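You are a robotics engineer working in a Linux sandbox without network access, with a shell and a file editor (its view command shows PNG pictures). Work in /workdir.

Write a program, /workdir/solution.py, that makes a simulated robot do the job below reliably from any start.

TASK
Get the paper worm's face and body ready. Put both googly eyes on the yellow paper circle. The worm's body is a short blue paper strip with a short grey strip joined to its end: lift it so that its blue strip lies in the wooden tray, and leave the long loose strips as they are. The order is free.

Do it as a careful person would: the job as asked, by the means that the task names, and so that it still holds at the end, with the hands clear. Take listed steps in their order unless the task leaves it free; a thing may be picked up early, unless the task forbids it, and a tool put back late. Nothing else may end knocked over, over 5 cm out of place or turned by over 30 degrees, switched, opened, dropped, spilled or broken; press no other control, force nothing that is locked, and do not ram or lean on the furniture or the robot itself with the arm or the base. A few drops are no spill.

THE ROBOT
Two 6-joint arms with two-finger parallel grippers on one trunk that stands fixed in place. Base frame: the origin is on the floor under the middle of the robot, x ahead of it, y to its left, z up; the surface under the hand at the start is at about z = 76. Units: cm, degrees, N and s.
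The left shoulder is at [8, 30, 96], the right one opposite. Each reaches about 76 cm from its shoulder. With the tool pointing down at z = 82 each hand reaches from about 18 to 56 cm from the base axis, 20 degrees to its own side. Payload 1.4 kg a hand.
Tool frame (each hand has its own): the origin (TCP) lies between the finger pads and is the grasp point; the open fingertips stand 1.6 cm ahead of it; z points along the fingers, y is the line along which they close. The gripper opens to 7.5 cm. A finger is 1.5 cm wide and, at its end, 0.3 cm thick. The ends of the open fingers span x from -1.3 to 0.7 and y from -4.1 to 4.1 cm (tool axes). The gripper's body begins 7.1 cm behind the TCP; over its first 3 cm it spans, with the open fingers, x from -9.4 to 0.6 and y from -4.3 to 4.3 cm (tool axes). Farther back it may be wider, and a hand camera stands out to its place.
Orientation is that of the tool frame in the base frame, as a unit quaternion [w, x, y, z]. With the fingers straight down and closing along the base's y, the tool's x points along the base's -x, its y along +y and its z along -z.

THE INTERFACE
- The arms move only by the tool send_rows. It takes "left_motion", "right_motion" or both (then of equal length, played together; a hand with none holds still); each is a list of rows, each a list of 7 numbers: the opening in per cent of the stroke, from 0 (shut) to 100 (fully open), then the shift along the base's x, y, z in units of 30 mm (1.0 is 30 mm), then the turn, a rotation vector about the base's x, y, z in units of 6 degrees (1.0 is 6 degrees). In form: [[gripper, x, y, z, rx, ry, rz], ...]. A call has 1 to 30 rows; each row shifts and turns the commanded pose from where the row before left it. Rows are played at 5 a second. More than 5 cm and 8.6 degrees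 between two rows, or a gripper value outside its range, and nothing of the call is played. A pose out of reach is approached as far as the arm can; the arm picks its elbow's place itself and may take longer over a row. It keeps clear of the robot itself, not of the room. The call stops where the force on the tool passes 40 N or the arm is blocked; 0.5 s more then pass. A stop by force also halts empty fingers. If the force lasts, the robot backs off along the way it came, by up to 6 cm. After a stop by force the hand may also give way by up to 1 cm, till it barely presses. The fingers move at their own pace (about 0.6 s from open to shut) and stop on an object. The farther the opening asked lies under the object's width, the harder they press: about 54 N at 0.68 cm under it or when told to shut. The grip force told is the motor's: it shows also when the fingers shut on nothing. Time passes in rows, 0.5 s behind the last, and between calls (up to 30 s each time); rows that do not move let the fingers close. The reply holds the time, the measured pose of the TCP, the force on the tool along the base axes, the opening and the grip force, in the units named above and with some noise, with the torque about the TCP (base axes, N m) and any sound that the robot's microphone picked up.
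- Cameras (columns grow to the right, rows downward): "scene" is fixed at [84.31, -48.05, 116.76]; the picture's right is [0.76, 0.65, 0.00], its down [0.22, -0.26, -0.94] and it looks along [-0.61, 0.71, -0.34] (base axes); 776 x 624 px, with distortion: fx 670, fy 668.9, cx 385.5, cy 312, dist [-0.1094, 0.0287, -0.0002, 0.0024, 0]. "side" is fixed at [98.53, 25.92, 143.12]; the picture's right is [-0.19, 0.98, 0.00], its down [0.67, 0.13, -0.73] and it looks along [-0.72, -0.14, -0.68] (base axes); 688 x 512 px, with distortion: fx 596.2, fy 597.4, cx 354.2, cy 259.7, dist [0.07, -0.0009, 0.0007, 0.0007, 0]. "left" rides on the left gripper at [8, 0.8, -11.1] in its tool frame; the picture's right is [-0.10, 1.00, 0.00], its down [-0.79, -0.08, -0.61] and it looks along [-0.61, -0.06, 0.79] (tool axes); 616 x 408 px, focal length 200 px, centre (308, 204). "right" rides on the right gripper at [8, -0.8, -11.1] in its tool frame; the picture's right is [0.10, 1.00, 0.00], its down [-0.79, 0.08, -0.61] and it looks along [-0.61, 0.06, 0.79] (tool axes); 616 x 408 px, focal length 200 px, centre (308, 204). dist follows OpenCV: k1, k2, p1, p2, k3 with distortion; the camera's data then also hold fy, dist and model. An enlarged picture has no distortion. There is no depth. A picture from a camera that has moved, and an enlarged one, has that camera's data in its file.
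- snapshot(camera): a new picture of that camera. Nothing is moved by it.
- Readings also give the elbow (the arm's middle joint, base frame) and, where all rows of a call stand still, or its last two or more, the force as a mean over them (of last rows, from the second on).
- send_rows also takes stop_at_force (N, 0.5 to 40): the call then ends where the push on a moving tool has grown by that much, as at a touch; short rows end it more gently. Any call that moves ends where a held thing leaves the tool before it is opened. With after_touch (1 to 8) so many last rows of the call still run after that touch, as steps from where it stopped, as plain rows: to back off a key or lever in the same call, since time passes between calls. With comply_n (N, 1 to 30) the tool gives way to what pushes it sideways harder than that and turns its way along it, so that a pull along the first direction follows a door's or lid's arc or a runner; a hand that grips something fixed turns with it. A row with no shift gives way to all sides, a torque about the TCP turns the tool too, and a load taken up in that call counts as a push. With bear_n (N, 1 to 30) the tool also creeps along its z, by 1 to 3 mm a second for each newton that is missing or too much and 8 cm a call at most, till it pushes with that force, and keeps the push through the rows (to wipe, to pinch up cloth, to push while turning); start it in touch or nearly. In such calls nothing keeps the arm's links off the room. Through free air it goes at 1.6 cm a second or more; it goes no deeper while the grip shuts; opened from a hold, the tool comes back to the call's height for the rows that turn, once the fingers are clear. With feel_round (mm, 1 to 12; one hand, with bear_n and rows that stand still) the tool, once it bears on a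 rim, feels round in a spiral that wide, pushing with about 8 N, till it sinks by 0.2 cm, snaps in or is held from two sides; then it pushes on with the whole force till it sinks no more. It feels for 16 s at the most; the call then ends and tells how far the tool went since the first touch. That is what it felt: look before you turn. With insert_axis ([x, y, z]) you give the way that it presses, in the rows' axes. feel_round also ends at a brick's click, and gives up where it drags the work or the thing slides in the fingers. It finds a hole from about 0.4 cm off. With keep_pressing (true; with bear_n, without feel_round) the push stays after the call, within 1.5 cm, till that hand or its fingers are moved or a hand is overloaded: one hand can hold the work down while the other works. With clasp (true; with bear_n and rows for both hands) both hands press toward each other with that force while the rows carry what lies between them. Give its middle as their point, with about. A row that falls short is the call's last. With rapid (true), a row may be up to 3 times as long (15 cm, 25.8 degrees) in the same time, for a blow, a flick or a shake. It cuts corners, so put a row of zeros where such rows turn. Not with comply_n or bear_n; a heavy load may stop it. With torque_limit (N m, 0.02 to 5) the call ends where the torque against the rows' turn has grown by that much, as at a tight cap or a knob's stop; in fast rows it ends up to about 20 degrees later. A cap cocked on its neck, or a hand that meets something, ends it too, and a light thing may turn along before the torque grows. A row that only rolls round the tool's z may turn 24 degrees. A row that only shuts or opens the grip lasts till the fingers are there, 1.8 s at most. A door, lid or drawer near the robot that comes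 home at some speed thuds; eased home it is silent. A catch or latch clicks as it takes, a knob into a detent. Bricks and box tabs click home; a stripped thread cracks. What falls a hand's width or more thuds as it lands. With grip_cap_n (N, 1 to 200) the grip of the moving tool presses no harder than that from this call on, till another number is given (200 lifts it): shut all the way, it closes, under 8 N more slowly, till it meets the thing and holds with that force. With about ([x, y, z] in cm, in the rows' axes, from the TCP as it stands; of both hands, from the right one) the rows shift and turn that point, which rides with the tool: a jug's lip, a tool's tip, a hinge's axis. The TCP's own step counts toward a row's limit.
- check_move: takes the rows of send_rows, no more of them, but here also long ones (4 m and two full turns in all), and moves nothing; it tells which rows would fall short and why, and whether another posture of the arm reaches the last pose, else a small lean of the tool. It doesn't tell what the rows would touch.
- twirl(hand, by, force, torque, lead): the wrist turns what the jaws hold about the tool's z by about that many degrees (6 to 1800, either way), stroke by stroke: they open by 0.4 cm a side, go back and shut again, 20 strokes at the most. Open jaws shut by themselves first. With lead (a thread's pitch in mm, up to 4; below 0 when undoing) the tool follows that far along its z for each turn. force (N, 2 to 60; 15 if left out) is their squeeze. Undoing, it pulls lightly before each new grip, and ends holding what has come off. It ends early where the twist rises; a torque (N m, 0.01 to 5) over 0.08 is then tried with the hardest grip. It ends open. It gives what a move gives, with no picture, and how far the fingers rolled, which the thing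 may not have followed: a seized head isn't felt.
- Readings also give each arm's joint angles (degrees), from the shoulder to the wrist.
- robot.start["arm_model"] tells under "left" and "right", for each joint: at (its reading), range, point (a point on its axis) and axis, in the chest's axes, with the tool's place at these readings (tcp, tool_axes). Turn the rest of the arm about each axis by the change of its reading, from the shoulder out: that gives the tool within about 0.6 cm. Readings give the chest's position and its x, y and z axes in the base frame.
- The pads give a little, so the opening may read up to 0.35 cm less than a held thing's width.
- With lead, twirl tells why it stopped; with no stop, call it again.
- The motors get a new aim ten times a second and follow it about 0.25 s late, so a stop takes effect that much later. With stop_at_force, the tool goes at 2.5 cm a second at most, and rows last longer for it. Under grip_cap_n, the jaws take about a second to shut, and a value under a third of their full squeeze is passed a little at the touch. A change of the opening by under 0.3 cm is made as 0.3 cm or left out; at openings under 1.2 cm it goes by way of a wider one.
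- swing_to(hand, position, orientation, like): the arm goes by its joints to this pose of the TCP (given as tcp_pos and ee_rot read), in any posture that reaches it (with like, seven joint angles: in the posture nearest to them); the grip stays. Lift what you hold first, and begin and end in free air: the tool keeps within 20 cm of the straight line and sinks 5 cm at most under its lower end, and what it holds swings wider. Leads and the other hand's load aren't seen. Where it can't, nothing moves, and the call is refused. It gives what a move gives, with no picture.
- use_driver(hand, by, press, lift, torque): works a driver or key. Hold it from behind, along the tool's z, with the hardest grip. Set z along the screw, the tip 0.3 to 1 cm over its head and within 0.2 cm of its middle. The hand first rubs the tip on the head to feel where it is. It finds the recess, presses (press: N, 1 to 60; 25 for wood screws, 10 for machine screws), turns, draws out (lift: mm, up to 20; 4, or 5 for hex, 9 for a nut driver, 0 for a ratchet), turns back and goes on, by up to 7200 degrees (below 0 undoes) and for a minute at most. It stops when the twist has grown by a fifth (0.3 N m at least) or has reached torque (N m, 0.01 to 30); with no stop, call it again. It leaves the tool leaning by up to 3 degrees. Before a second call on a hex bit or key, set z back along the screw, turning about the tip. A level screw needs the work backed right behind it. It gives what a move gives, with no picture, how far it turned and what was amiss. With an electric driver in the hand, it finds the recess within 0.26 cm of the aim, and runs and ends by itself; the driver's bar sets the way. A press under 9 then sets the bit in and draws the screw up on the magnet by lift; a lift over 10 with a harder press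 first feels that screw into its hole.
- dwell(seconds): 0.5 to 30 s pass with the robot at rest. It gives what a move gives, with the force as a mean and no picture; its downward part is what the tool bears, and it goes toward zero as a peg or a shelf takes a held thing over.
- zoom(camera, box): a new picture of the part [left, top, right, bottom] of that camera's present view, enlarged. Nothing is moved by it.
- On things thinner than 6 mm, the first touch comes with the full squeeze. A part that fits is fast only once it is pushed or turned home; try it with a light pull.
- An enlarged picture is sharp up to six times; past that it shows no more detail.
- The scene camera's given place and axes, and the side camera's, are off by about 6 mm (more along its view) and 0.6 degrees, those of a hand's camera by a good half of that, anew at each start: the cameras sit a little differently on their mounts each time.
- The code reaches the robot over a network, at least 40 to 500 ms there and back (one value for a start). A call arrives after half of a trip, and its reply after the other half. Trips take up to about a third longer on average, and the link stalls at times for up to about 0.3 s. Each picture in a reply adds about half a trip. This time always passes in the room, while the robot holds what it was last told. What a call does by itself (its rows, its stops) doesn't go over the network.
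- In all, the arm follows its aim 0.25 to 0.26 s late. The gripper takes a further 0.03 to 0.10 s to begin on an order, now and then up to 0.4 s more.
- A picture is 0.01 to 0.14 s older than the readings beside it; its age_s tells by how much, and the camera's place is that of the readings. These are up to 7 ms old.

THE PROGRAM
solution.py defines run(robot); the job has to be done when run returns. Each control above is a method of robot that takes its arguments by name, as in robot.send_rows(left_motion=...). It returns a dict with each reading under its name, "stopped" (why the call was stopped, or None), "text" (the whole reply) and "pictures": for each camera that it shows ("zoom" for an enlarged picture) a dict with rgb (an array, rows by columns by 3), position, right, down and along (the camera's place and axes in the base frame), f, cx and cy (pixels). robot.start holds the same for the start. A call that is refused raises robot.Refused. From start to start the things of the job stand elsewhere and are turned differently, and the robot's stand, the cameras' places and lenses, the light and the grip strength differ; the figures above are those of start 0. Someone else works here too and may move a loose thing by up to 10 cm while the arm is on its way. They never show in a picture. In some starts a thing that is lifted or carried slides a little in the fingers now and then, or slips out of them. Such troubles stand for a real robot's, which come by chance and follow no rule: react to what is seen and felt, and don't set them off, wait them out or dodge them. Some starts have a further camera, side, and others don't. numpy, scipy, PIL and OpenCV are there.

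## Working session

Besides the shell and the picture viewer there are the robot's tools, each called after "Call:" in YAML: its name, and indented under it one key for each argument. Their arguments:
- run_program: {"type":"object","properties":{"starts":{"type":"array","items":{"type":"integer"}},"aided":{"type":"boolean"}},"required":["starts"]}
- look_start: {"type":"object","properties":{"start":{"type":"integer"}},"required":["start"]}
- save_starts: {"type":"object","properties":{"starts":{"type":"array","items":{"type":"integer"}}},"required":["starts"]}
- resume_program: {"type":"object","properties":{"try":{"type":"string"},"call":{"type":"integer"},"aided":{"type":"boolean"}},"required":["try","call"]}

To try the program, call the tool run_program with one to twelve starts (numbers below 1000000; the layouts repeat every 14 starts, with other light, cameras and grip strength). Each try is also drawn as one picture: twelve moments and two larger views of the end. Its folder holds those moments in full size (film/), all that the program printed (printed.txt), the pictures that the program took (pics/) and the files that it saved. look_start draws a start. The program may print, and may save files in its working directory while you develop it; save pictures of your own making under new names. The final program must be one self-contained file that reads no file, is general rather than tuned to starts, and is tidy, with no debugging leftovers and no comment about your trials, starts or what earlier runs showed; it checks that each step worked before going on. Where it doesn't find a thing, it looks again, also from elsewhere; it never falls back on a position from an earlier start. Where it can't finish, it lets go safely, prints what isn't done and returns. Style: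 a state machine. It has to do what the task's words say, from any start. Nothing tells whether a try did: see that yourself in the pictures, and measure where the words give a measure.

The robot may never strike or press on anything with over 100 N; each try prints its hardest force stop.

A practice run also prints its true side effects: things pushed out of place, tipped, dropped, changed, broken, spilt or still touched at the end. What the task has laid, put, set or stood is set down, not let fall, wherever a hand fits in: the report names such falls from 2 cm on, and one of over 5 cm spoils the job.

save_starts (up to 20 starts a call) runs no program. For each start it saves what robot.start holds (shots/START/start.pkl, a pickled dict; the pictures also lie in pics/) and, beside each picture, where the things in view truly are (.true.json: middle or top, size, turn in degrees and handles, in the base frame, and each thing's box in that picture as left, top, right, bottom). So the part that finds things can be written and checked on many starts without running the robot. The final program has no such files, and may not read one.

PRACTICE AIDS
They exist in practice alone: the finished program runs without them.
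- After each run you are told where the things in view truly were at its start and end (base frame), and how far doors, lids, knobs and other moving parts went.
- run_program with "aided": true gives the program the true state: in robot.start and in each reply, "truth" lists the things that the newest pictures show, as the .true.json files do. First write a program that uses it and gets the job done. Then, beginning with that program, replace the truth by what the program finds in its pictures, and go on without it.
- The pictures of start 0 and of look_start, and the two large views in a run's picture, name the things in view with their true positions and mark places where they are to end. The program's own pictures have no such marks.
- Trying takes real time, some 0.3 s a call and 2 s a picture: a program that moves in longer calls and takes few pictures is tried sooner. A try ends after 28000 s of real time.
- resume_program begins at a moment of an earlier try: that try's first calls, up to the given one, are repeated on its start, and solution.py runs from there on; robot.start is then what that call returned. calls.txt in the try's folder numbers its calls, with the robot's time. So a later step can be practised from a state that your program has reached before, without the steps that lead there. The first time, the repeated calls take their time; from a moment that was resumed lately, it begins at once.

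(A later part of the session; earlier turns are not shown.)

View /workdir/v/a.png

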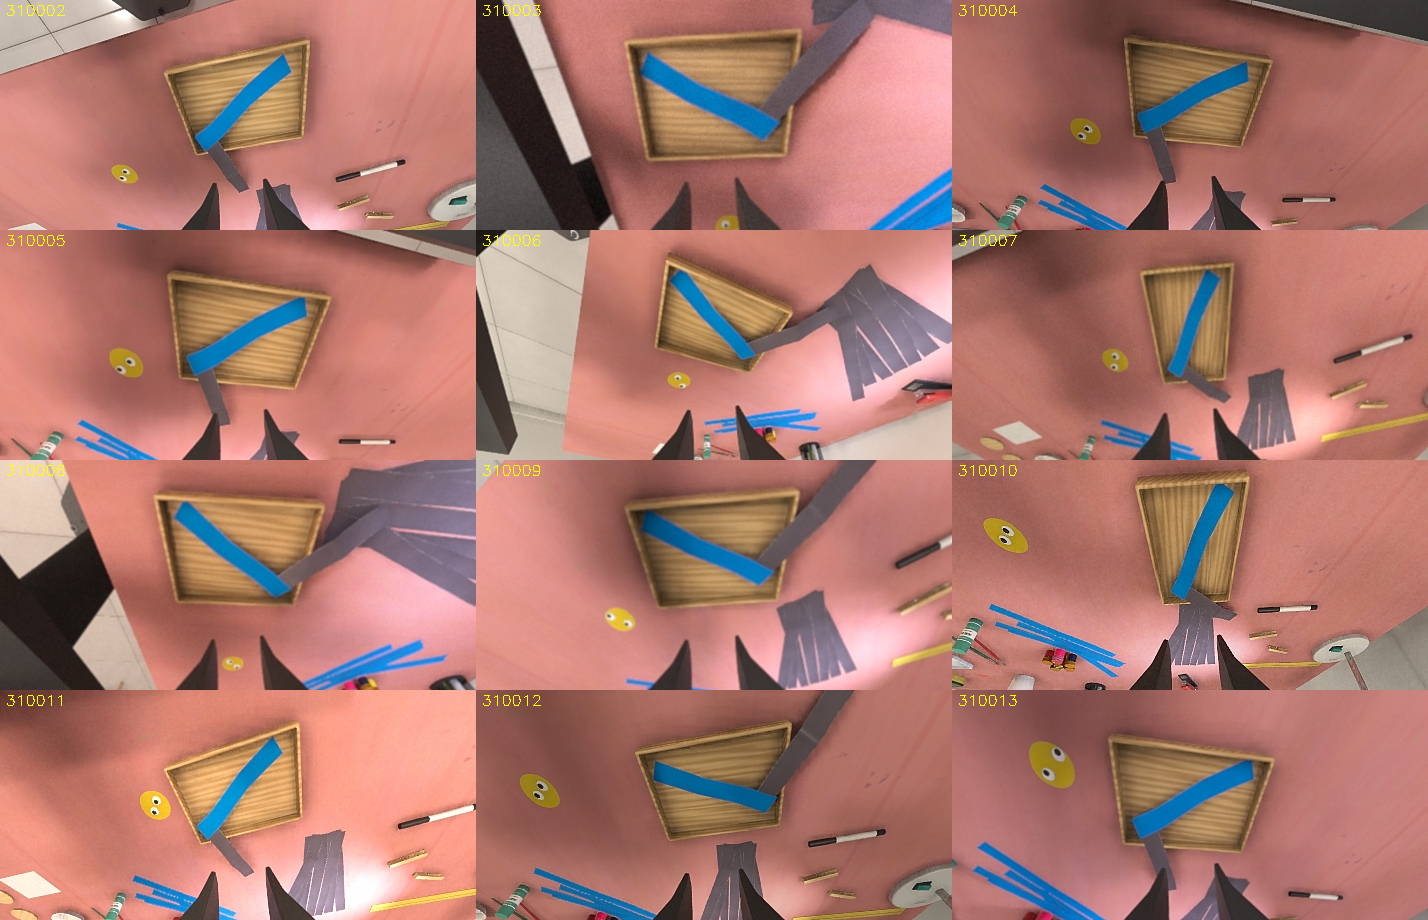

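Call:
run_program:
  starts: [310014,310015,477134,588209,651012,702358,739191,811777,864203,905546,931640,978425]
  aided: false

```text
start 310014: the program ran to its end; ended at 154 s after 80 calls; force stops 0; side effects: none; picture: runs/034_start310014/film.png
truly, at the start (base frame, cm): googly eye middle [29.0, 2.0, 76.2], turned -90.0 degrees; paper circle middle [38.0, -2.0, 76.0], its own corners [[36.1, -0.1, 76.0], [36.1, -3.9, 76.0], [39.9, -3.9, 76.0], [39.9, -0.1, 76.0]], 100% lying open; googly eye middle [29.0, -6.0, 76.2], turned -90.0 degrees; folded paper strip middle [59.4, 11.8, 76.4], its own corners [[48.7, 9.1, 76.0], [63.9, 11.1, 76.2], [67.1, 14.5, 76.3], [48.6, 11.8, 76.1]], 94% lying open; wooden tray top [32.1, 23.3, 76.5], turned 96.0 degrees; wooden tray middle [32.1, 23.3, 77.2], turned 96.0 degrees; glue cap middle [59.0, -22.0, 83.4], turned -90.0 degrees; glue stick middle [59.0, -22.0, 80.3], turned -90.0 degrees; glue stick knob middle [59.0, -22.0, 76.6], turned to -0.0 degrees (shut 0.0, open 360.0); paper strip middle [63.7, -4.6, 76.1], its own corners [[73.0, 7.2, 76.1], [52.8, -14.6, 76.1], [54.6, -16.4, 76.1], [74.8, 5.5, 76.1]], 100% lying open; paper strip middle [63.8, 25.9, 76.1], its own corners [[78.7, 24.6, 76.2], [49.4, 29.6, 76.2], [48.9, 26.9, 76.1], [78.2, 22.1, 76.1]], 100% lying open; paper strip middle [68.6, -6.6, 76.1], its own corners [[76.6, 6.1, 76.3], [58.6, -17.6, 76.2], [60.6, -19.2, 76.1], [78.7, 4.4, 76.0]], 100% lying open; pen cap middle [49.7, 45.5, 76.6], turned -171.0 degrees; paper strip middle [64.1, 26.8, 76.1], its own corners [[79.0, 27.8, 76.3], [49.3, 28.1, 76.1], [49.3, 25.5, 76.1], [79.0, 25.6, 76.2]], 100% lying open; folded paper strip middle [66.0, 18.8, 76.5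], its own corners [[65.7, 27.1, 76.3], [63.8, 10.9, 76.2], [66.8, 14.5, 76.3], [69.1, 29.4, 76.1]], 94% lying open; jar cap middle [71.3, -8.6, 79.4], turned -90.0 degrees
truly, at the end (base frame, cm): googly eye middle [37.0, -1.4, 76.2], turned -92.0 degrees; paper circle middle [37.6, -2.3, 76.0], its own corners [[35.7, -0.4, 76.0], [35.7, -4.2, 76.0], [39.5, -4.2, 76.0], [39.5, -0.4, 76.0]], 100% lying open; googly eye middle [38.6, -3.0, 76.2], turned -78.0 degrees; folded paper strip middle [33.5, 21.7, 77.4], its own corners [[26.2, 30.0, 76.5], [35.0, 17.3, 77.3], [39.3, 16.1, 78.5], [28.6, 31.3, 76.6]], 96% lying open; wooden tray top [32.1, 23.3, 76.5], turned 96.0 degrees; wooden tray middle [32.1, 23.3, 77.2], turned 96.0 degrees; folded paper strip middle [42.6, 19.1, 77.9], its own corners [[49.6, 23.1, 76.8], [34.8, 17.4, 77.2], [39.2, 16.3, 78.3], [53.1, 21.1, 76.1]], 93% lying open; glue cap middle [59.0, -22.0, 83.4], turned -90.0 degrees
truly, parts that move: glue stick knob turns from 0 (shut) to 360 (open) degrees: -0 at the start, -0 to -0 on the way, -0 at the end; peg's sprung half turns from 0 (shut) to 14 (open) degrees: -0 at the start, -0 to -0 on the way, -0 at the end

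start 310015: the program ran to its end; ended at 140 s after 77 calls; force stops 0; side effects: none; picture: runs/034_start310015/film.png
truly, at the start (base frame, cm): googly eye middle [29.0, -3.0, 76.2], turned -90.0 degrees; paper circle middle [38.0, -7.0, 76.0], its own corners [[36.1, -5.1, 76.0], [36.1, -8.9, 76.0], [39.9, -8.9, 76.0], [39.9, -5.1, 76.0]], 100% lying open; googly eye middle [29.0, -11.0, 76.2], turned -90.0 degrees; folded paper strip middle [59.4, 6.8, 76.4], its own corners [[48.7, 4.1, 76.0], [63.9, 6.1, 76.2], [67.1, 9.5, 76.3], [48.6, 6.8, 76.1]], 94% lying open; wooden tray top [34.1, 21.8, 76.5], turned 137.0 degrees; wooden tray middle [34.1, 21.8, 77.2], turned 137.0 degrees; pen cap middle [49.7, 40.5, 76.6], turned -171.0 degrees; glue cap middle [59.0, -27.0, 83.4], turned -90.0 degrees; paper strip middle [63.8, 20.9, 76.1], its own corners [[78.7, 19.6, 76.2], [49.4, 24.6, 76.2], [48.9, 21.9, 76.1], [78.2, 17.1, 76.1]], 100% lying open; paper strip middle [64.1, 21.8, 76.1], its own corners [[79.0, 22.8, 76.3], [49.3, 23.1, 76.1], [49.3, 20.5, 76.1], [79.0, 20.6, 76.2]], 100% lying open; paper strip middle [64.2, 24.6, 76.0], its own corners [[79.1, 25.7, 76.1], [49.3, 25.9, 76.1], [49.3, 23.3, 76.1], [79.0, 23.1, 76.1]], 100% lying open; glue stick middle [59.0, -27.0, 80.3], turned -90.0 degrees; paper strip middle [64.2, 27.2, 76.1], its own corners [[79.0, 28.1, 76.1], [49.3, 28.5, 76.2], [49.3, 26.0, 76.2], [79.1, 25.9, 76.1]], 100% lying open; paper strip middle [63.6, 28.2, 76.1], its own corners [[78.0, 31.2, 76.1], [48.7, 27.5, 76.1], [49.2, 24.9, 76.3], [78.6, 28.6, 76.0]], 100% lying open; folded paper strip middle [66.0, 13.8, 76.5], its own corners [[65.7, 22.1, 76.3], [63.8, 5.9, 76.2], [66.8, 9.5, 76.3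], [69.1, 24.4, 76.1]], 94% lying open; paper strip middle [63.6, 30.0, 76.1], its own corners [[77.4, 34.8, 76.1], [49.0, 27.7, 76.1], [49.7, 25.2, 76.0], [78.1, 32.2, 76.1]], 100% lying open
truly, at the end (base frame, cm): googly eye middle [38.3, -8.1, 76.2], turned -77.0 degrees; paper circle middle [37.7, -7.3, 76.0], its own corners [[35.8, -5.4, 76.0], [35.7, -9.2, 76.0], [39.5, -9.3, 76.0], [39.6, -5.5, 76.0]], 100% lying open; googly eye middle [37.1, -6.2, 76.2], turned -62.0 degrees; folded paper strip middle [34.1, 20.3, 77.1], its own corners [[29.1, 30.1, 76.5], [34.7, 15.7, 76.6], [38.4, 13.4, 78.1], [31.7, 30.9, 76.6]], 95% lying open; wooden tray top [34.1, 21.8, 76.5], turned 137.0 degrees; wooden tray middle [34.1, 21.8, 77.2], turned 137.0 degrees; glue cap middle [59.0, -27.0, 83.4], turned -90.0 degrees; folded paper strip middle [42.3, 15.5, 77.8], its own corners [[50.1, 17.4, 76.9], [34.5, 15.8, 76.5], [38.4, 13.7, 77.9], [52.8, 14.4, 76.1]], 90% lying open
truly, parts that move: peg's sprung half turns from 0 (shut) to 14 (open) degrees: -0 at the start, -0 to -0 on the way, -0 at the end; glue stick knob turns from 0 (shut) to 360 (open) degrees: -0 at the start, -0 to -0 on the way, -0 at the end

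start 477134: the program ran to its end; ended at 133 s after 81 calls; force stops 0; side effects: none; picture: runs/034_start477134/film.png
truly, at the start (base frame, cm): googly eye middle [34.0, 2.0, 76.2], turned -90.0 degrees; paper circle middle [43.0, -2.0, 76.0], its own corners [[41.1, -0.1, 76.0], [41.1, -3.9, 76.0], [44.9, -3.9, 76.0], [44.9, -0.1, 76.0]], 100% lying open; googly eye middle [34.0, -6.0, 76.2], turned -90.0 degrees; folded paper strip middle [64.4, 11.8, 76.4], its own corners [[53.7, 9.1, 76.0], [68.9, 11.1, 76.2], [72.1, 14.5, 76.3], [53.6, 11.8, 76.1]], 94% lying open; wooden tray top [34.0, 26.2, 76.5], turned 87.0 degrees; wooden tray middle [34.0, 26.2, 77.2], turned 87.0 degrees; glue cap middle [64.0, -22.0, 83.4], turned -90.0 degrees; glue stick middle [64.0, -22.0, 80.3], turned -90.0 degrees; glue stick knob middle [64.0, -22.0, 76.6], turned to -0.0 degrees (shut 0.0, open 360.0); paper strip middle [68.7, -4.6, 76.1], its own corners [[78.0, 7.2, 76.1], [57.8, -14.6, 76.1], [59.6, -16.4, 76.1], [79.8, 5.5, 76.1]], 100% lying open; paper slip middle [56.5, -42.0, 76.0], its own corners [[52.4, -37.0, 76.0], [53.2, -47.5, 76.0], [60.5, -47.0, 76.0], [59.8, -36.5, 76.0]], 100% lying open
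truly, at the end (base frame, cm): googly eye middle [42.2, -1.4, 76.2], turned -80.0 degrees; paper circle middle [42.9, -2.0, 76.0], its own corners [[41.0, -0.1, 76.0], [41.0, -3.9, 76.0], [44.8, -3.9, 76.0], [44.8, -0.1, 76.0]], 100% lying open; googly eye middle [43.8, -2.6, 76.2], turned -140.0 degrees; folded paper strip middle [34.6, 24.3, 77.5], its own corners [[27.8, 32.9, 76.5], [35.9, 19.8, 77.4], [40.1, 18.3, 78.5], [30.3, 34.1, 76.6]], 96% lying open; wooden tray top [34.0, 26.2, 76.5], turned 87.0 degrees; wooden tray middle [34.0, 26.2, 77.2], turned 87.0 degrees; folded paper strip middle [43.5, 21.1, 77.9], its own corners [[50.8, 24.8, 76.8], [35.6, 19.9, 77.4], [40.0, 18.6, 78.3], [54.2, 22.5, 76.0]], 93% lying open
truly, parts that move: glue stick knob turns from 0 (shut) to 360 (open) degrees: -0 at the start, -0 to -0 on the way, -0 at the end; peg's sprung half turns from 0 (shut) to 14 (open) degrees: -0 at the start, -0 to -0 on the way, -0 at the end

start 588209: the program ran to its end; ended at 139 s after 77 calls; force stops 0; side effects: none; picture: runs/034_start588209/film.png
truly, at the start (base frame, cm): googly eye middle [29.0, -3.0, 76.2], turned -90.0 degrees; paper circle middle [38.0, -7.0, 76.0], its own corners [[36.1, -5.1, 76.0], [36.1, -8.9, 76.0], [39.9, -8.9, 76.0], [39.9, -5.1, 76.0]], 100% lying open; googly eye middle [29.0, -11.0, 76.2], turned -90.0 degrees; folded paper strip middle [59.4, 6.8, 76.4], its own corners [[48.7, 4.1, 76.0], [63.9, 6.1, 76.2], [67.1, 9.5, 76.3], [48.6, 6.8, 76.1]], 94% lying open; wooden tray top [34.1, 21.8, 76.5], turned 137.0 degrees; wooden tray middle [34.1, 21.8, 77.2], turned 137.0 degrees; glue cap middle [59.0, -27.0, 83.4], turned -90.0 degrees; glue stick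 middle [59.0, -27.0, 80.3], turned -90.0 degrees; glue stick knob middle [59.0, -27.0, 76.6], turned to -0.0 degrees (shut 0.0, open 360.0); paper strip middle [63.7, -9.6, 76.1], its own corners [[73.0, 2.2, 76.1], [52.8, -19.6, 76.1], [54.6, -21.4, 76.1], [74.8, 0.5, 76.1]], 100% lying open; paper strip middle [68.6, -11.6, 76.1], its own corners [[76.6, 1.1, 76.3], [58.6, -22.6, 76.2], [60.6, -24.2, 76.1], [78.7, -0.6, 76.0]], 100% lying open; jar cap middle [71.3, -13.6, 79.4], turned -90.0 degrees; jar cap middle [72.1, -16.6, 79.4], turned -90.0 degrees; paint jar middle [71.3, -13.6, 77.9], turned -90.0 degrees; paper slip middle [51.5, -47.0, 76.0], its own corners [[47.4, -42.0, 76.0], [48.2, -52.5, 76.0], [55.5, -52.0, 76.0], [54.8, -41.5, 76.0]], 100% lying open; paper strip middle [69.3, -7.5, 76.1], its own corners [[78.7, 4.1, 76.2], [58.2, -17.4, 76.2], [60.1, -19.2, 76.1], [80.5, 2.2, 76.0]], 100% lying open
truly, at the end (base frame, cm): googly eye middle [36.9, -5.9, 76.2], turned -42.0 degrees; paper circle middle [37.6, -7.2, 76.0], its own corners [[35.8, -5.2, 76.0], [35.7, -9.1, 76.0], [39.5, -9.1, 76.0], [39.6, -5.3, 76.0]], 100% lying open; googly eye middle [38.2, -8.0, 76.2], turned -40.0 degrees; folded paper strip middle [34.5, 20.1, 77.3], its own corners [[29.4, 29.8, 76.5], [35.0, 15.4, 77.1], [38.9, 13.2, 78.4], [32.1, 30.6, 76.6]], 95% lying open; wooden tray top [34.1, 21.8, 76.5], turned 137.0 degrees; wooden tray middle [34.1, 21.8, 77.2], turned 137.0 degrees; glue cap middle [59.0, -27.0, 83.4], turned -90.0 degrees; folded paper strip middle [42.8, 15.2, 77.9], its own corners [[50.6, 17.3, 76.8], [34.8, 15.6, 77.1], [38.9, 13.5, 78.2], [53.5, 14.4, 76.1]], 90% lying open
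truly, parts that move: glue stick knob turns from 0 (shut) to 360 (open) degrees: -0 at the start, -0 to -0 on the way, -0 at the end; peg's sprung half turns from 0 (shut) to 14 (open) degrees: -0 at the start, -0 to -0 on the way, -0 at the end

start 651012: the program ran to its end; ended at 135 s after 80 calls; force stops 0; side effects: none; picture: runs/034_start651012/film.png
truly, at the start (base frame, cm): googly eye middle [29.0, 2.0, 76.2], turned -90.0 degrees; paper circle middle [38.0, -2.0, 76.0], its own corners [[36.1, -0.1, 76.0], [36.1, -3.9, 76.0], [39.9, -3.9, 76.0], [39.9, -0.1, 76.0]], 100% lying open; googly eye middle [29.0, -6.0, 76.2], turned -90.0 degrees; folded paper strip middle [59.4, 11.8, 76.4], its own corners [[48.7, 9.1, 76.0], [63.9, 11.1, 76.2], [67.1, 14.5, 76.3], [48.6, 11.8, 76.1]], 94% lying open; wooden tray top [32.1, 23.3, 76.5], turned 96.0 degrees; wooden tray middle [32.1, 23.3, 77.2], turned 96.0 degrees; glue cap middle [59.0, -22.0, 83.4], turned -90.0 degrees; glue stick middle [59.0, -22.0, 80.3], turned -90.0 degrees; paper strip middle [63.8, 25.9, 76.1], its own corners [[78.7, 24.7, 76.2], [49.4, 29.6, 76.2], [48.9, 26.9, 76.1], [78.2, 22.1, 76.1]], 100% lying open; paper strip middle [64.1, 26.8, 76.1], its own corners [[79.0, 27.9, 76.3], [49.3, 28.1, 76.1], [49.3, 25.5, 76.1], [79.0, 25.7, 76.2]], 100% lying open; pen cap middle [49.6, 45.5, 76.6], turned -171.0 degrees; glue stick knob middle [59.0, -22.0, 76.6], turned to -0.0 degrees (shut 0.0, open 360.0); folded paper strip middle [66.0, 18.8, 76.5], its own corners [[65.7, 27.1, 76.3], [63.8, 10.9, 76.2], [66.8, 14.5, 76.3], [69.1, 29.4, 76.1]], 94% lying open; paper strip middle [64.1, 29.6, 76.0], its own corners [[79.0, 30.7, 76.1], [49.3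, 30.9, 76.1], [49.3, 28.3, 76.1], [79.0, 28.1, 76.1]], 100% lying open; paper strip middle [63.7, -4.5, 76.1], its own corners [[73.0, 7.3, 76.1], [52.8, -14.6, 76.1], [54.6, -16.4, 76.1], [74.8, 5.5, 76.1]], 100% lying open; paper strip middle [64.1, 32.3, 76.1], its own corners [[79.0, 33.1, 76.1], [49.3, 33.5, 76.2], [49.3, 31.0, 76.2], [79.0, 30.9, 76.1]], 100% lying open
truly, at the end (base frame, cm): googly eye middle [36.5, -1.0, 76.2], turned -92.0 degrees; paper circle middle [37.3, -2.1, 76.0], its own corners [[35.5, -0.1, 76.0], [35.4, -3.9, 76.0], [39.2, -4.0, 76.0], [39.3, -0.2, 76.0]], 100% lying open; googly eye middle [37.9, -2.7, 76.2], turned -80.0 degrees; folded paper strip middle [33.0, 21.2, 77.4], its own corners [[25.4, 29.1, 76.5], [34.8, 16.9, 77.2], [39.1, 15.8, 78.4], [27.7, 30.6, 76.6]], 96% lying open; wooden tray top [32.1, 23.3, 76.5], turned 96.0 degrees; wooden tray middle [32.1, 23.3, 77.2], turned 96.0 degrees; folded paper strip middle [42.2, 19.0, 77.9], its own corners [[49.1, 23.3, 76.8], [34.6, 16.9, 77.1], [39.0, 16.1, 78.3], [52.7, 21.4, 76.1]], 93% lying open; glue cap middle [59.0, -22.0, 83.4], turned -90.0 degrees
truly, parts that move: glue stick knob turns from 0 (shut) to 360 (open) degrees: -0 at the start, -0 to -0 on the way, -0 at the end; peg's sprung half turns from 0 (shut) to 14 (open) degrees: -0 at the start, -0 to -0 on the way, -0 at the end

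start 702358: the program ran to its end; ended at 155 s after 83 calls; force stops 0; side effects: none; picture: runs/034_start702358/film.png
truly, at the start (base frame, cm): googly eye middle [39.0, 2.0, 76.2], turned -90.0 degrees; paper circle middle [48.0, -2.0, 76.0], its own corners [[46.1, -0.1, 76.0], [46.1, -3.9, 76.0], [49.9, -3.9, 76.0], [49.9, -0.1, 76.0]], 100% lying open; googly eye middle [39.0, -6.0, 76.2], turned -90.0 degrees; folded paper strip middle [69.4, 11.8, 76.4], its own corners [[58.7, 9.1, 76.0], [73.9, 11.1, 76.2], [77.1, 14.5, 76.3], [58.6, 11.8, 76.1]], 94% lying open; wooden tray top [47.3, 23.2, 76.5], turned -178.0 degrees; wooden tray middle [47.3, 23.2, 77.2], turned -178.0 degrees; glue cap middle [69.0, -22.0, 83.4], turned -90.0 degrees; pen cap middle [59.6, 45.5, 76.6], turned -171.0 degrees; glue stick middle [69.0, -22.0, 80.3], turned -90.0 degrees; glue stick knob middle [69.0, -22.0, 76.6], turned to -0.0 degrees (shut 0.0, open 360.0); felt pen middle [58.8, 50.9, 76.6], turned -171.0 degrees
truly, at the end (base frame, cm): googly eye middle [49.6, -3.0, 76.2], turned -88.0 degrees; paper circle middle [48.0, -2.4, 76.0], its own corners [[46.4, -0.2, 76.0], [45.8, -3.9, 76.0], [49.6, -4.5, 76.0], [50.2, -0.8, 76.0]], 100% lying open; googly eye middle [47.0, -1.7, 76.2], turned 23.0 degrees; folded paper strip middle [48.6, 22.5, 77.1], its own corners [[38.7, 27.2, 76.5], [51.9, 19.2, 76.6], [56.2, 19.6, 78.1], [40.3, 29.4, 76.6]], 96% lying open; wooden tray top [47.3, 23.2, 76.5], turned -178.0 degrees; wooden tray middle [47.3, 23.2, 77.2], turned -178.0 degrees
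truly, parts that move: glue stick knob turns from 0 (shut) to 360 (open) degrees: -0 at the start, -0 to -0 on the way, -0 at the end; peg's sprung half turns from 0 (shut) to 14 (open) degrees: -0 at the start, -0 to -0 on the way, -0 at the end

start 739191: the program ran to its end; ended at 123 s after 75 calls; force stops 0; side effects: none; picture: runs/034_start739191/film.png
truly, at the start (base frame, cm): googly eye middle [29.0, 12.0, 76.2], turned -90.0 degrees; paper circle middle [38.0, 8.0, 76.0], its own corners [[36.1, 9.9, 76.0], [36.1, 6.1, 76.0], [39.9, 6.1, 76.0], [39.9, 9.9, 76.0]], 100% lying open; googly eye middle [29.0, 4.0, 76.2], turned -90.0 degrees; folded paper strip middle [59.4, 21.8, 76.4], its own corners [[48.7, 19.1, 76.0], [63.9, 21.1, 76.2], [67.1, 24.5, 76.3], [48.6, 21.8, 76.1]], 94% lying open; wooden tray top [36.1, 25.2, 76.5], turned 170.0 degrees; wooden tray middle [36.1, 25.2, 77.2], turned 170.0 degrees; glue cap middle [59.0, -12.0, 83.4], turned -90.0 degrees; glue stick middle [59.0, -12.0, 80.3], turned -90.0 degrees; glue stick knob middle [59.0, -12.0, 76.6], turned to -0.0 degrees (shut 0.0, open 360.0); pen cap middle [49.7, 55.5, 76.6], turned -171.0 degrees; paper strip middle [63.7, 5.4, 76.1], its own corners [[73.0, 17.2, 76.1], [52.8, -4.6, 76.1], [54.6, -6.4, 76.1], [74.8, 15.5, 76.1]], 100% lying open; paper strip middle [63.8, 35.9, 76.1], its own corners [[78.7, 34.6, 76.2], [49.4, 39.6, 76.2], [49.0, 36.9, 76.1], [78.2, 32.1, 76.1]], 100% lying open; paper strip middle [64.1, 36.8, 76.1], its own corners [[79.0, 37.8, 76.3], [49.3, 38.1, 76.1], [49.3, 35.5, 76.1], [79.0, 35.6, 76.2]], 100% lying open; paper slip middle [51.5, -32.0, 76.0], its own corners [[47.4, -27.0, 76.0], [48.2, -37.5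, 76.0], [55.5, -37.0, 76.0], [54.8, -26.5, 76.0]], 100% lying open; folded paper strip middle [66.0, 28.8, 76.5], its own corners [[65.7, 37.1, 76.3], [63.8, 20.9, 76.2], [66.8, 24.5, 76.3], [69.1, 39.4, 76.1]], 94% lying open; paper strip middle [64.2, 39.6, 76.0], its own corners [[79.1, 40.7, 76.1], [49.3, 40.9, 76.1], [49.3, 38.3, 76.1], [79.0, 38.1, 76.1]], 100% lying open
truly, at the end (base frame, cm): googly eye middle [37.1, 8.7, 76.2], turned -80.0 degrees; paper circle middle [37.9, 8.0, 76.0], its own corners [[36.1, 9.9, 76.0], [36.0, 6.1, 76.0], [39.8, 6.1, 76.0], [39.9, 9.9, 76.0]], 100% lying open; googly eye middle [39.0, 7.3, 76.2], turned -70.0 degrees; folded paper strip middle [37.4, 24.4, 77.2], its own corners [[28.0, 30.0, 76.5], [40.4, 20.7, 76.8], [44.7, 20.8, 78.3], [29.8, 32.0, 76.6]], 95% lying open; wooden tray top [36.1, 25.2, 76.5], turned 170.0 degrees; wooden tray middle [36.1, 25.2, 77.2], turned 170.0 degrees; folded paper strip middle [47.0, 24.6, 77.8], its own corners [[52.6, 30.4, 76.8], [40.2, 20.7, 76.6], [44.6, 21.0, 78.2], [56.5, 29.4, 76.1]], 93% lying open
truly, parts that move: glue stick knob turns from 0 (shut) to 360 (open) degrees: -0 at the start, -0 to -0 on the way, -0 at the end; peg's sprung half turns from 0 (shut) to 14 (open) degrees: -0 at the start, -0 to -0 on the way, -0 at the end

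start 811777: the program ran to its end; ended at 124 s after 78 calls; force stops 0; side effects: none; picture: runs/034_start811777/film.png
truly, at the start (base frame, cm): googly eye middle [29.0, 2.0, 76.2], turned -90.0 degrees; paper circle middle [38.0, -2.0, 76.0], its own corners [[36.1, -0.1, 76.0], [36.1, -3.9, 76.0], [39.9, -3.9, 76.0], [39.9, -0.1, 76.0]], 100% lying open; googly eye middle [29.0, -6.0, 76.2], turned -90.0 degrees; folded paper strip middle [59.4, 11.8, 76.4], its own corners [[48.7, 9.1, 76.0], [63.9, 11.1, 76.2], [67.1, 14.5, 76.3], [48.6, 11.8, 76.1]], 94% lying open; wooden tray top [37.1, 18.4, 76.5], turned -3.0 degrees; wooden tray middle [37.1, 18.4, 77.2], turned -3.0 degrees; glue cap middle [59.0, -22.0, 83.4], turned -90.0 degrees; glue stick middle [59.0, -22.0, 80.3], turned -90.0 degrees; paper strip middle [63.8, 25.9, 76.1], its own corners [[78.7, 24.6, 76.2], [49.4, 29.6, 76.2], [48.9, 26.9, 76.1], [78.2, 22.1, 76.1]], 100% lying open; folded paper strip middle [66.0, 18.8, 76.5], its own corners [[65.7, 27.1, 76.3], [63.8, 10.9, 76.2], [66.8, 14.5, 76.3], [69.1, 29.4, 76.1]], 94% lying open; paper strip middle [64.1, 26.8, 76.1], its own corners [[79.0, 27.8, 76.3], [49.3, 28.1, 76.1], [49.3, 25.5, 76.1], [79.0, 25.6, 76.2]], 100% lying open; pen cap middle [49.7, 45.5, 76.6], turned -171.0 degrees; glue stick knob middle [59.0, -22.0, 76.6], turned to -0.0 degrees (shut 0.0, open 360.0); paper strip middle [64.2, 29.6, 76.0], its own corners [[79.1, 30.7, 76.1], [49.3, 30.9, 76.1], [49.3, 28.3, 76.1], [79.0, 28.1, 76.1]], 100% lying open; paper strip middle [64.2, 32.2, 76.1], its own corners [[79.0, 33.1, 76.1], [49.3, 33.5, 76.2], [49.3, 31.0, 76.2], [79.1, 30.9, 76.1]], 100% lying open; paper strip middle [63.6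, 33.2, 76.1], its own corners [[78.0, 36.2, 76.1], [48.7, 32.5, 76.1], [49.2, 29.9, 76.3], [78.6, 33.6, 76.0]], 100% lying open
truly, at the end (base frame, cm): googly eye middle [37.1, -1.2, 76.2], turned -91.0 degrees; paper circle middle [37.6, -2.2, 76.0], its own corners [[35.9, -0.2, 76.0], [35.5, -4.0, 76.0], [39.3, -4.3, 76.0], [39.6, -0.5, 76.0]], 100% lying open; googly eye middle [38.5, -3.1, 76.2], turned -79.0 degrees; folded paper strip middle [37.7, 18.1, 77.1], its own corners [[27.9, 23.0, 76.5], [40.9, 14.7, 76.6], [45.3, 15.1, 77.9], [29.5, 25.1, 76.6]], 96% lying open; wooden tray top [37.1, 18.4, 76.5], turned -3.0 degrees; wooden tray middle [37.1, 18.4, 77.2], turned -3.0 degrees; folded paper strip middle [47.2, 19.1, 77.8], its own corners [[52.2, 25.4, 77.2], [40.7, 14.7, 76.5], [45.2, 15.3, 77.8], [56.1, 24.7, 76.2]], 92% lying open; glue cap middle [59.0, -22.0, 83.4], turned -90.0 degrees
truly, parts that move: glue stick knob turns from 0 (shut) to 360 (open) degrees: -0 at the start, -0 to -0 on the way, -0 at the end; peg's sprung half turns from 0 (shut) to 14 (open) degrees: -0 at the start, -0 to -0 on the way, -0 at the end

start 864203: the program ran to its end; ended at 137 s after 72 calls; force stops 0; side effects: none; picture: runs/034_start864203/film.png
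truly, at the start (base frame, cm): googly eye middle [39.0, 7.0, 76.2], turned -90.0 degrees; paper circle middle [48.0, 3.0, 76.0], its own corners [[46.1, 4.9, 76.0], [46.1, 1.1, 76.0], [49.9, 1.1, 76.0], [49.9, 4.9, 76.0]], 100% lying open; googly eye middle [39.0, -1.0, 76.2], turned -90.0 degrees; folded paper strip middle [69.4, 16.8, 76.4], its own corners [[58.7, 14.1, 76.0], [73.9, 16.1, 76.2], [77.1, 19.4, 76.3], [58.6, 16.8, 76.1]], 94% lying open; wooden tray top [47.0, 20.9, 76.5], turned 101.0 degrees; wooden tray middle [47.0, 20.9, 77.2], turned 101.0 degrees; glue cap middle [69.0, -17.0, 83.4], turned -90.0 degrees
truly, at the end (base frame, cm): googly eye middle [47.3, 3.8, 76.2], turned 11.0 degrees; paper circle middle [48.4, 2.7, 76.0], its own corners [[46.5, 4.7, 76.0], [46.5, 0.9, 76.0], [50.3, 0.8, 76.0], [50.3, 4.6, 76.0]], 100% lying open; googly eye middle [48.2, 1.9, 76.3], turned -95.0 degrees; folded paper strip middle [47.5, 19.5, 77.2], its own corners [[39.3, 26.8, 76.5], [49.7, 15.4, 76.9], [54.0, 14.6, 78.3], [41.5, 28.5, 76.6]], 98% lying open; wooden tray top [47.0, 20.9, 76.5], turned 101.0 degrees; wooden tray middle [47.0, 20.9, 77.2], turned 101.0 degrees
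truly, parts that move: glue stick knob turns from 0 (shut) to 360 (open) degrees: -0 at the start, -0 to -0 on the way, -0 at the end
Setback in place_eye: the left arm stopped: stopped in row 11 (left hand): the held thing left the tool; the commanded pose is now the measured one

start 905546: the program ran to its end; ended at 166 s after 81 calls; force stops 0; side effects: none; picture: runs/034_start905546/film.png
truly, at the start (base frame, cm): googly eye middle [29.0, 2.0, 76.2], turned -90.0 degrees; paper circle middle [38.0, -2.0, 76.0], its own corners [[36.1, -0.1, 76.0], [36.1, -3.9, 76.0], [39.9, -3.9, 76.0], [39.9, -0.1, 76.0]], 100% lying open; googly eye middle [29.0, -6.0, 76.2], turned -90.0 degrees; folded paper strip middle [59.4, 11.8, 76.4], its own corners [[48.7, 9.1, 76.0], [63.9, 11.1, 76.2], [67.1, 14.5, 76.3], [48.6, 11.8, 76.1]], 94% lying open; wooden tray top [32.1, 23.3, 76.5], turned 96.0 degrees; wooden tray middle [32.1, 23.3, 77.2], turned 96.0 degrees; glue cap middle [59.0, -22.0, 83.4], turned -90.0 degrees; glue stick middle [59.0, -22.0, 80.3], turned -90.0 degrees; pen cap middle [49.7, 45.5, 76.6], turned -171.0 degrees; paper strip middle [63.8, 25.9, 76.1], its own corners [[78.7, 24.6, 76.2], [49.4, 29.6, 76.2], [48.9, 26.9, 76.1], [78.2, 22.1, 76.1]], 100% lying open; glue stick knob middle [59.0, -22.0, 76.6], turned to -0.0 degrees (shut 0.0, open 360.0); paper strip middle [64.1, 26.8, 76.1], its own corners [[79.0, 27.8, 76.3], [49.3, 28.1, 76.1], [49.3, 25.5, 76.1], [79.0, 25.6, 76.2]], 100% lying open; paper strip middle [63.7, -4.6, 76.1], its own corners [[73.0, 7.2, 76.1], [52.8, -14.6, 76.1], [54.6, -16.4, 76.1], [74.8, 5.5, 76.1]], 100% lying open; paper strip middle [64.2, 29.6, 76.0], its own corners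 [[79.1, 30.7, 76.1], [49.3, 30.9, 76.1], [49.3, 28.3, 76.1], [79.0, 28.1, 76.1]], 100% lying open; folded paper strip middle [66.0, 18.8, 76.5], its own corners [[65.7, 27.1, 76.3], [63.8, 10.9, 76.2], [66.8, 14.5, 76.3], [69.1, 29.4, 76.1]], 94% lying open; paper strip middle [64.2, 32.2, 76.1], its own corners [[79.0, 33.1, 76.1], [49.3, 33.5, 76.2], [49.3, 31.0, 76.2], [79.1, 30.9, 76.1]], 100% lying open
truly, at the end (base frame, cm): googly eye middle [36.6, -1.6, 76.2], turned -91.0 degrees; paper circle middle [37.2, -2.6, 76.0], its own corners [[35.4, -0.7, 76.0], [35.3, -4.5, 76.0], [39.1, -4.6, 76.0], [39.2, -0.8, 76.0]], 100% lying open; googly eye middle [37.8, -3.2, 76.2], turned -81.0 degrees; folded paper strip middle [33.3, 21.3, 77.4], its own corners [[26.0, 29.5, 76.5], [35.0, 16.9, 77.2], [39.2, 15.7, 78.4], [28.4, 30.9, 76.6]], 98% lying open; wooden tray top [32.1, 23.3, 76.5], turned 96.0 degrees; wooden tray middle [32.1, 23.3, 77.2], turned 96.0 degrees; folded paper strip middle [42.5, 18.7, 77.9], its own corners [[49.5, 22.8, 76.8], [34.7, 17.0, 77.1], [39.1, 16.0, 78.3], [53.0, 20.8, 76.1]], 94% lying open; glue cap middle [59.0, -22.0, 83.4], turned -90.0 degrees
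truly, parts that move: glue stick knob turns from 0 (shut) to 360 (open) degrees: -0 at the start, -0 to -0 on the way, -0 at the end; peg's sprung half turns from 0 (shut) to 14 (open) degrees: -0 at the start, -0 to -0 on the way, -0 at the end

start 931640: the program ran to its end; ended at 120 s after 67 calls; force stops 0; side effects: none; picture: runs/034_start931640/film.png
truly, at the start (base frame, cm): googly eye middle [29.0, 7.0, 76.2], turned -90.0 degrees; paper circle middle [38.0, 3.0, 76.0], its own corners [[36.1, 4.9, 76.0], [36.1, 1.1, 76.0], [39.9, 1.1, 76.0], [39.9, 4.9, 76.0]], 100% lying open; googly eye middle [29.0, -1.0, 76.2], turned -90.0 degrees; folded paper strip middle [59.4, 16.8, 76.4], its own corners [[48.7, 14.1, 76.0], [63.9, 16.1, 76.2], [67.1, 19.5, 76.3], [48.6, 16.8, 76.1]], 94% lying open; wooden tray top [38.4, 31.1, 76.5], turned -85.0 degrees; wooden tray middle [38.4, 31.1, 77.2], turned -85.0 degrees; pen cap middle [49.7, 50.5, 76.6], turned -171.0 degrees; paper strip middle [63.8, 30.9, 76.1], its own corners [[78.7, 29.6, 76.2], [49.4, 34.6, 76.2], [49.0, 31.9, 76.1], [78.2, 27.1, 76.1]], 100% lying open; paper strip middle [64.1, 31.8, 76.1], its own corners [[79.0, 32.8, 76.3], [49.3, 33.1, 76.1], [49.3, 30.5, 76.1], [79.0, 30.6, 76.2]], 100% lying open; paper strip middle [64.2, 34.6, 76.0], its own corners [[79.1, 35.7, 76.1], [49.3, 35.9, 76.1], [49.3, 33.3, 76.1], [79.0, 33.1, 76.1]], 100% lying open; paper strip middle [64.2, 37.2, 76.1], its own corners [[79.0, 38.1, 76.1], [49.3, 38.5, 76.2], [49.3, 36.0, 76.2], [79.1, 35.9, 76.1]], 100% lying open; paper strip middle [63.6, 38.2, 76.1], its own corners [[78.0, 41.2, 76.1], [48.7, 37.5, 76.1], [49.2, 34.9, 76.3], [78.6, 38.6, 76.0]], 100% lying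 open; folded paper strip middle [66.0, 23.8, 76.5], its own corners [[65.7, 32.1, 76.3], [63.8, 15.9, 76.2], [66.8, 19.5, 76.3], [69.1, 34.4, 76.1]], 94% lying open; paper strip middle [63.6, 40.0, 76.1], its own corners [[77.5, 44.8, 76.1], [49.0, 37.7, 76.1], [49.7, 35.2, 76.0], [78.1, 42.2, 76.1]], 100% lying open; glue cap middle [59.0, -17.0, 83.4], turned -90.0 degrees; felt pen middle [48.8, 55.9, 76.6], turned -171.0 degrees
truly, at the end (base frame, cm): googly eye middle [37.1, 3.9, 76.2], turned -85.0 degrees; paper circle middle [38.0, 3.0, 76.0], its own corners [[36.2, 5.0, 76.0], [36.1, 1.2, 76.0], [39.9, 1.1, 76.0], [40.0, 4.9, 76.0]], 100% lying open; googly eye middle [38.8, 2.4, 76.2], turned -83.0 degrees; folded paper strip middle [38.5, 32.3, 77.1], its own corners [[36.0, 21.5, 76.5], [41.0, 36.2, 76.6], [39.7, 40.3, 78.2], [33.5, 22.7, 76.6]], 96% lying open; wooden tray top [38.4, 31.1, 76.5], turned -85.0 degrees; folded paper strip middle [35.4, 41.4, 77.8], its own corners [[28.2, 45.0, 76.9], [41.1, 36.0, 76.5], [39.5, 40.1, 78.1], [28.1, 49.1, 76.2]], 91% lying open; wooden tray middle [38.4, 31.1, 77.2], turned -85.0 degrees
truly, parts that move: peg's sprung half turns from 0 (shut) to 14 (open) degrees: -0 at the start, -0 to -0 on the way, -0 at the end; glue stick knob turns from 0 (shut) to 360 (open) degrees: -0 at the start, -0 to -0 on the way, -0 at the end
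Setback in place_eye: the left arm stopped: stopped in row 9 (left hand): the held thing left the tool; the commanded pose is now the measured one
Setback in place_eye: the left arm stopped: stopped in row 2 (left hand): the held thing left the tool; the commanded pose is now the measured one

start 978425: the program ran to its end; ended at 148 s after 83 calls; force stops 0; side effects: none; picture: runs/034_start978425/film.png
truly, at the start (base frame, cm): googly eye middle [39.0, -3.0, 76.2], turned -90.0 degrees; paper circle middle [48.0, -7.0, 76.0], its own corners [[46.1, -5.1, 76.0], [46.1, -8.9, 76.0], [49.9, -8.9, 76.0], [49.9, -5.1, 76.0]], 100% lying open; googly eye middle [39.0, -11.0, 76.2], turned -90.0 degrees; folded paper strip middle [69.4, 6.8, 76.4], its own corners [[58.7, 4.1, 76.0], [73.9, 6.1, 76.2], [77.1, 9.4, 76.3], [58.6, 6.8, 76.1]], 94% lying open; wooden tray top [46.0, 14.5, 76.5], turned 67.0 degrees; wooden tray middle [46.0, 14.5, 77.2], turned 67.0 degrees; pen cap middle [59.7, 40.5, 76.6], turned -171.0 degrees; felt pen middle [58.8, 45.9, 76.6], turned -171.0 degrees; paper strip middle [73.8, 20.9, 76.1], its own corners [[88.7, 19.6, 76.2], [59.4, 24.6, 76.2], [58.9, 21.9, 76.1], [88.2, 17.1, 76.1]], 100% lying open; paper strip middle [74.1, 21.8, 76.1], its own corners [[89.0, 22.8, 76.3], [59.3, 23.1, 76.1], [59.3, 20.5, 76.1], [89.0, 20.6, 76.2]], 100% lying open; paper strip middle [74.2, 27.2, 76.1], its own corners [[89.0, 28.1, 76.1], [59.3, 28.5, 76.2], [59.3, 26.0, 76.2], [89.1, 25.9, 76.1]], 100% lying open; paper strip middle [73.6, 28.2, 76.1], its own corners [[88.0, 31.2, 76.1], [58.7, 27.5, 76.1], [59.2, 24.9, 76.3], [88.6, 28.6, 76.0]], 100% lying open; paper strip middle [74.2, 24.6, 76.0], its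 own corners [[89.1, 25.7, 76.1], [59.3, 25.9, 76.1], [59.3, 23.3, 76.1], [89.0, 23.1, 76.1]], 100% lying open; glue cap middle [69.0, -27.0, 83.4], turned -90.0 degrees; paper strip middle [73.6, 30.0, 76.1], its own corners [[87.4, 34.8, 76.1], [59.0, 27.7, 76.1], [59.7, 25.2, 76.0], [88.1, 32.2, 76.1]], 100% lying open; folded paper strip middle [76.0, 13.8, 76.5], its own corners [[75.7, 22.1, 76.3], [73.8, 5.9, 76.2], [76.8, 9.5, 76.3], [79.1, 24.4, 76.1]], 94% lying open
truly, at the end (base frame, cm): googly eye middle [47.0, -7.7, 76.2], turned -170.0 degrees; paper circle middle [48.1, -6.8, 76.0], its own corners [[46.2, -4.9, 76.0], [46.2, -8.7, 76.0], [50.0, -8.7, 76.0], [50.0, -4.9, 76.0]], 100% lying open; googly eye middle [49.2, -6.0, 76.2], turned -90.0 degrees; folded paper strip middle [47.2, 15.4, 77.1], its own corners [[40.1, 6.9, 76.5], [51.3, 17.7, 76.6], [51.9, 22.0, 78.3], [38.4, 9.1, 76.6]], 96% lying open; wooden tray top [46.0, 14.5, 76.5], turned 67.0 degrees; folded paper strip middle [48.6, 24.9, 77.8], its own corners [[43.9, 31.4, 76.9], [51.3, 17.5, 76.5], [51.7, 21.9, 78.1], [45.7, 35.1, 76.2]], 92% lying open
truly, parts that move: peg's sprung half turns from 0 (shut) to 14 (open) degrees: -0 at the start, -0 to -0 on the way, -0 at the end; glue stick knob turns from 0 (shut) to 360 (open) degrees: -0 at the start, -0 to -0 on the way, -0 at the end
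```

```bash
cd /workdir && cat src/*.py | cmp - solution.py && echo same && wc -l solution.py && ls runs | grep -E '^034' && ls runs/034_start931640 && cat meas.py | head -60
```

```text
same
1620 solution.py
034_start310014
034_start310015
034_start477134
034_start588209
034_start651012
034_start702358
034_start739191
034_start811777
034_start864203
034_start905546
034_start931640
034_start978425
calls.txt
film
film.png
pics
printed.txt
solution.py
import numpy as np
R={ # circle, eye, eye, tray(x,y,yaw), blue corners
2:([42.9,-1.9],[42.3,-1.1],[43.9,-3.0],[34,26.2,87],[[28.6,33.3],[35.9,19.7],[40,18],[31.1,34.4]]),
3:([38,-2],[37.2,-1.1],[39,-3.2],[37.1,18.4,-3],[[27.8,22.8],[41.2,14.9],[45.6,15.5],[29.5,25]]),
4:([37.8,2.8],[37.1,3.4],[38.7,1.9],[28.8,21.6,92],[[22.6,28.3],[30.8,15.3],[35,13.8],[25,29.5]]),
5:([37.6,2.7],[38.9,1.6],[37.1,3.5],[30,21.3,93],[[23.2,28],[32.2,15.5],[36.5,14.3],[25.5,29.4]]),
6:([47.8,2.6],[47.1,3.4],[49.3,1.6],[47,19.4,-165],[[37.1,20.7],[52.2,17.5],[56.2,19.4],[37.9,23.3]]),
7:([38,8.1],[37,8.6],[39.1,7.2],[36.1,25.2,170],[[27.5,29.8],[39.9,20.6],[44.3,20.7],[29.3,31.9]]),
8:([48.2,-2.2],[47.3,-1.4],[49.2,-3.1],[47.3,23.2,-178],[[38.6,27.2],[51.8,19.2],[56.2,19.6],[40.2,29.4]]),
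9:([48.4,-6.6],[49.6,-5.9],[47,-7.6],[46,14.5,67],[[38.8,7.3],[50.5,17.4],[51.3,21.7],[37.2,9.5]]),
10:([42.7,7.9],[41.7,8.7],[43.3,7.4],[42.2,37.1,9],[[32.6,38.9],[47.5,34.6],[51.5,36.2],[33.6,41.4]]),
11:([32.9,13],[32,13.7],[33.8,12.5],[32.9,28.4,-84],[[26.2,34.3],[35.6,22.1],[39.9,21],[28.5,35.8]]),
12:([37.4,2.8],[36.6,3.8],[37.9,2.2],[38.4,31.1,-85],[[36.6,21.4],[41.1,36.3],[39.5,40.3],[34.1,22.4]]),
13:([47.8,2.6],[46.2,3.5],[49,1.9],[47,20.9,101],[[39.2,27.1],[49.6,15.7],[54,14.9],[41.4,28.8]])}
for k,(c,a,b,t,K) in R.items():
    h=np.radians(t[2]);d=np.array(K)-t[:2];L=np.c_[d@[np.cos(h),np.sin(h)],d@[-np.sin(h),np.cos(h)]]
    print(310000+k,'eyes off centre %.1f %.1f'%(np.linalg.norm(np.subtract(a,c)),np.linalg.norm(np.subtract(b,c))),' strip beyond inner wall %.2f'%(abs(L)-[9.5,6.5]).max())
```

```bash
cd /workdir && for d in runs/033_* runs/034_*; do if [ -d $d ]; then echo "== $d: $(cat $d/printed.txt | tr '\n' '|')"; grep -n -i "left the" $d/calls.txt | cut -c1-220; fi; done
```

```text
== runs/033_start310002: 
== runs/033_start310003: 
== runs/033_start310004: 
== runs/033_start310005: 
== runs/033_start310006: 
== runs/033_start310007: 
== runs/033_start310008: 
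== runs/033_start310009: 
== runs/033_start310010: 
== runs/033_start310011: 
== runs/033_start310012: 
== runs/033_start310013: Setback in place_eye: the left arm stopped: stopped in row 28 (left hand): the held thing left the tool; the commanded pose is now the measured one|
== runs/034_start310014: 
== runs/034_start310015: 
== runs/034_start477134: 
== runs/034_start588209: 
== runs/034_start651012: 
== runs/034_start702358: 
== runs/034_start739191: 
== runs/034_start811777: 
== runs/034_start864203: Setback in place_eye: the left arm stopped: stopped in row 11 (left hand): the held thing left the tool; the commanded pose is now the measured one|
== runs/034_start905546: 
== runs/034_start931640: Setback in place_eye: the left arm stopped: stopped in row 9 (left hand): the held thing left the tool; the commanded pose is now the measured one|Setback in place_eye: the left arm stopped: stopped in row 2 (left hand): the held thing left the tool; the commanded pose is now the measured one|
== runs/034_start978425: 
```

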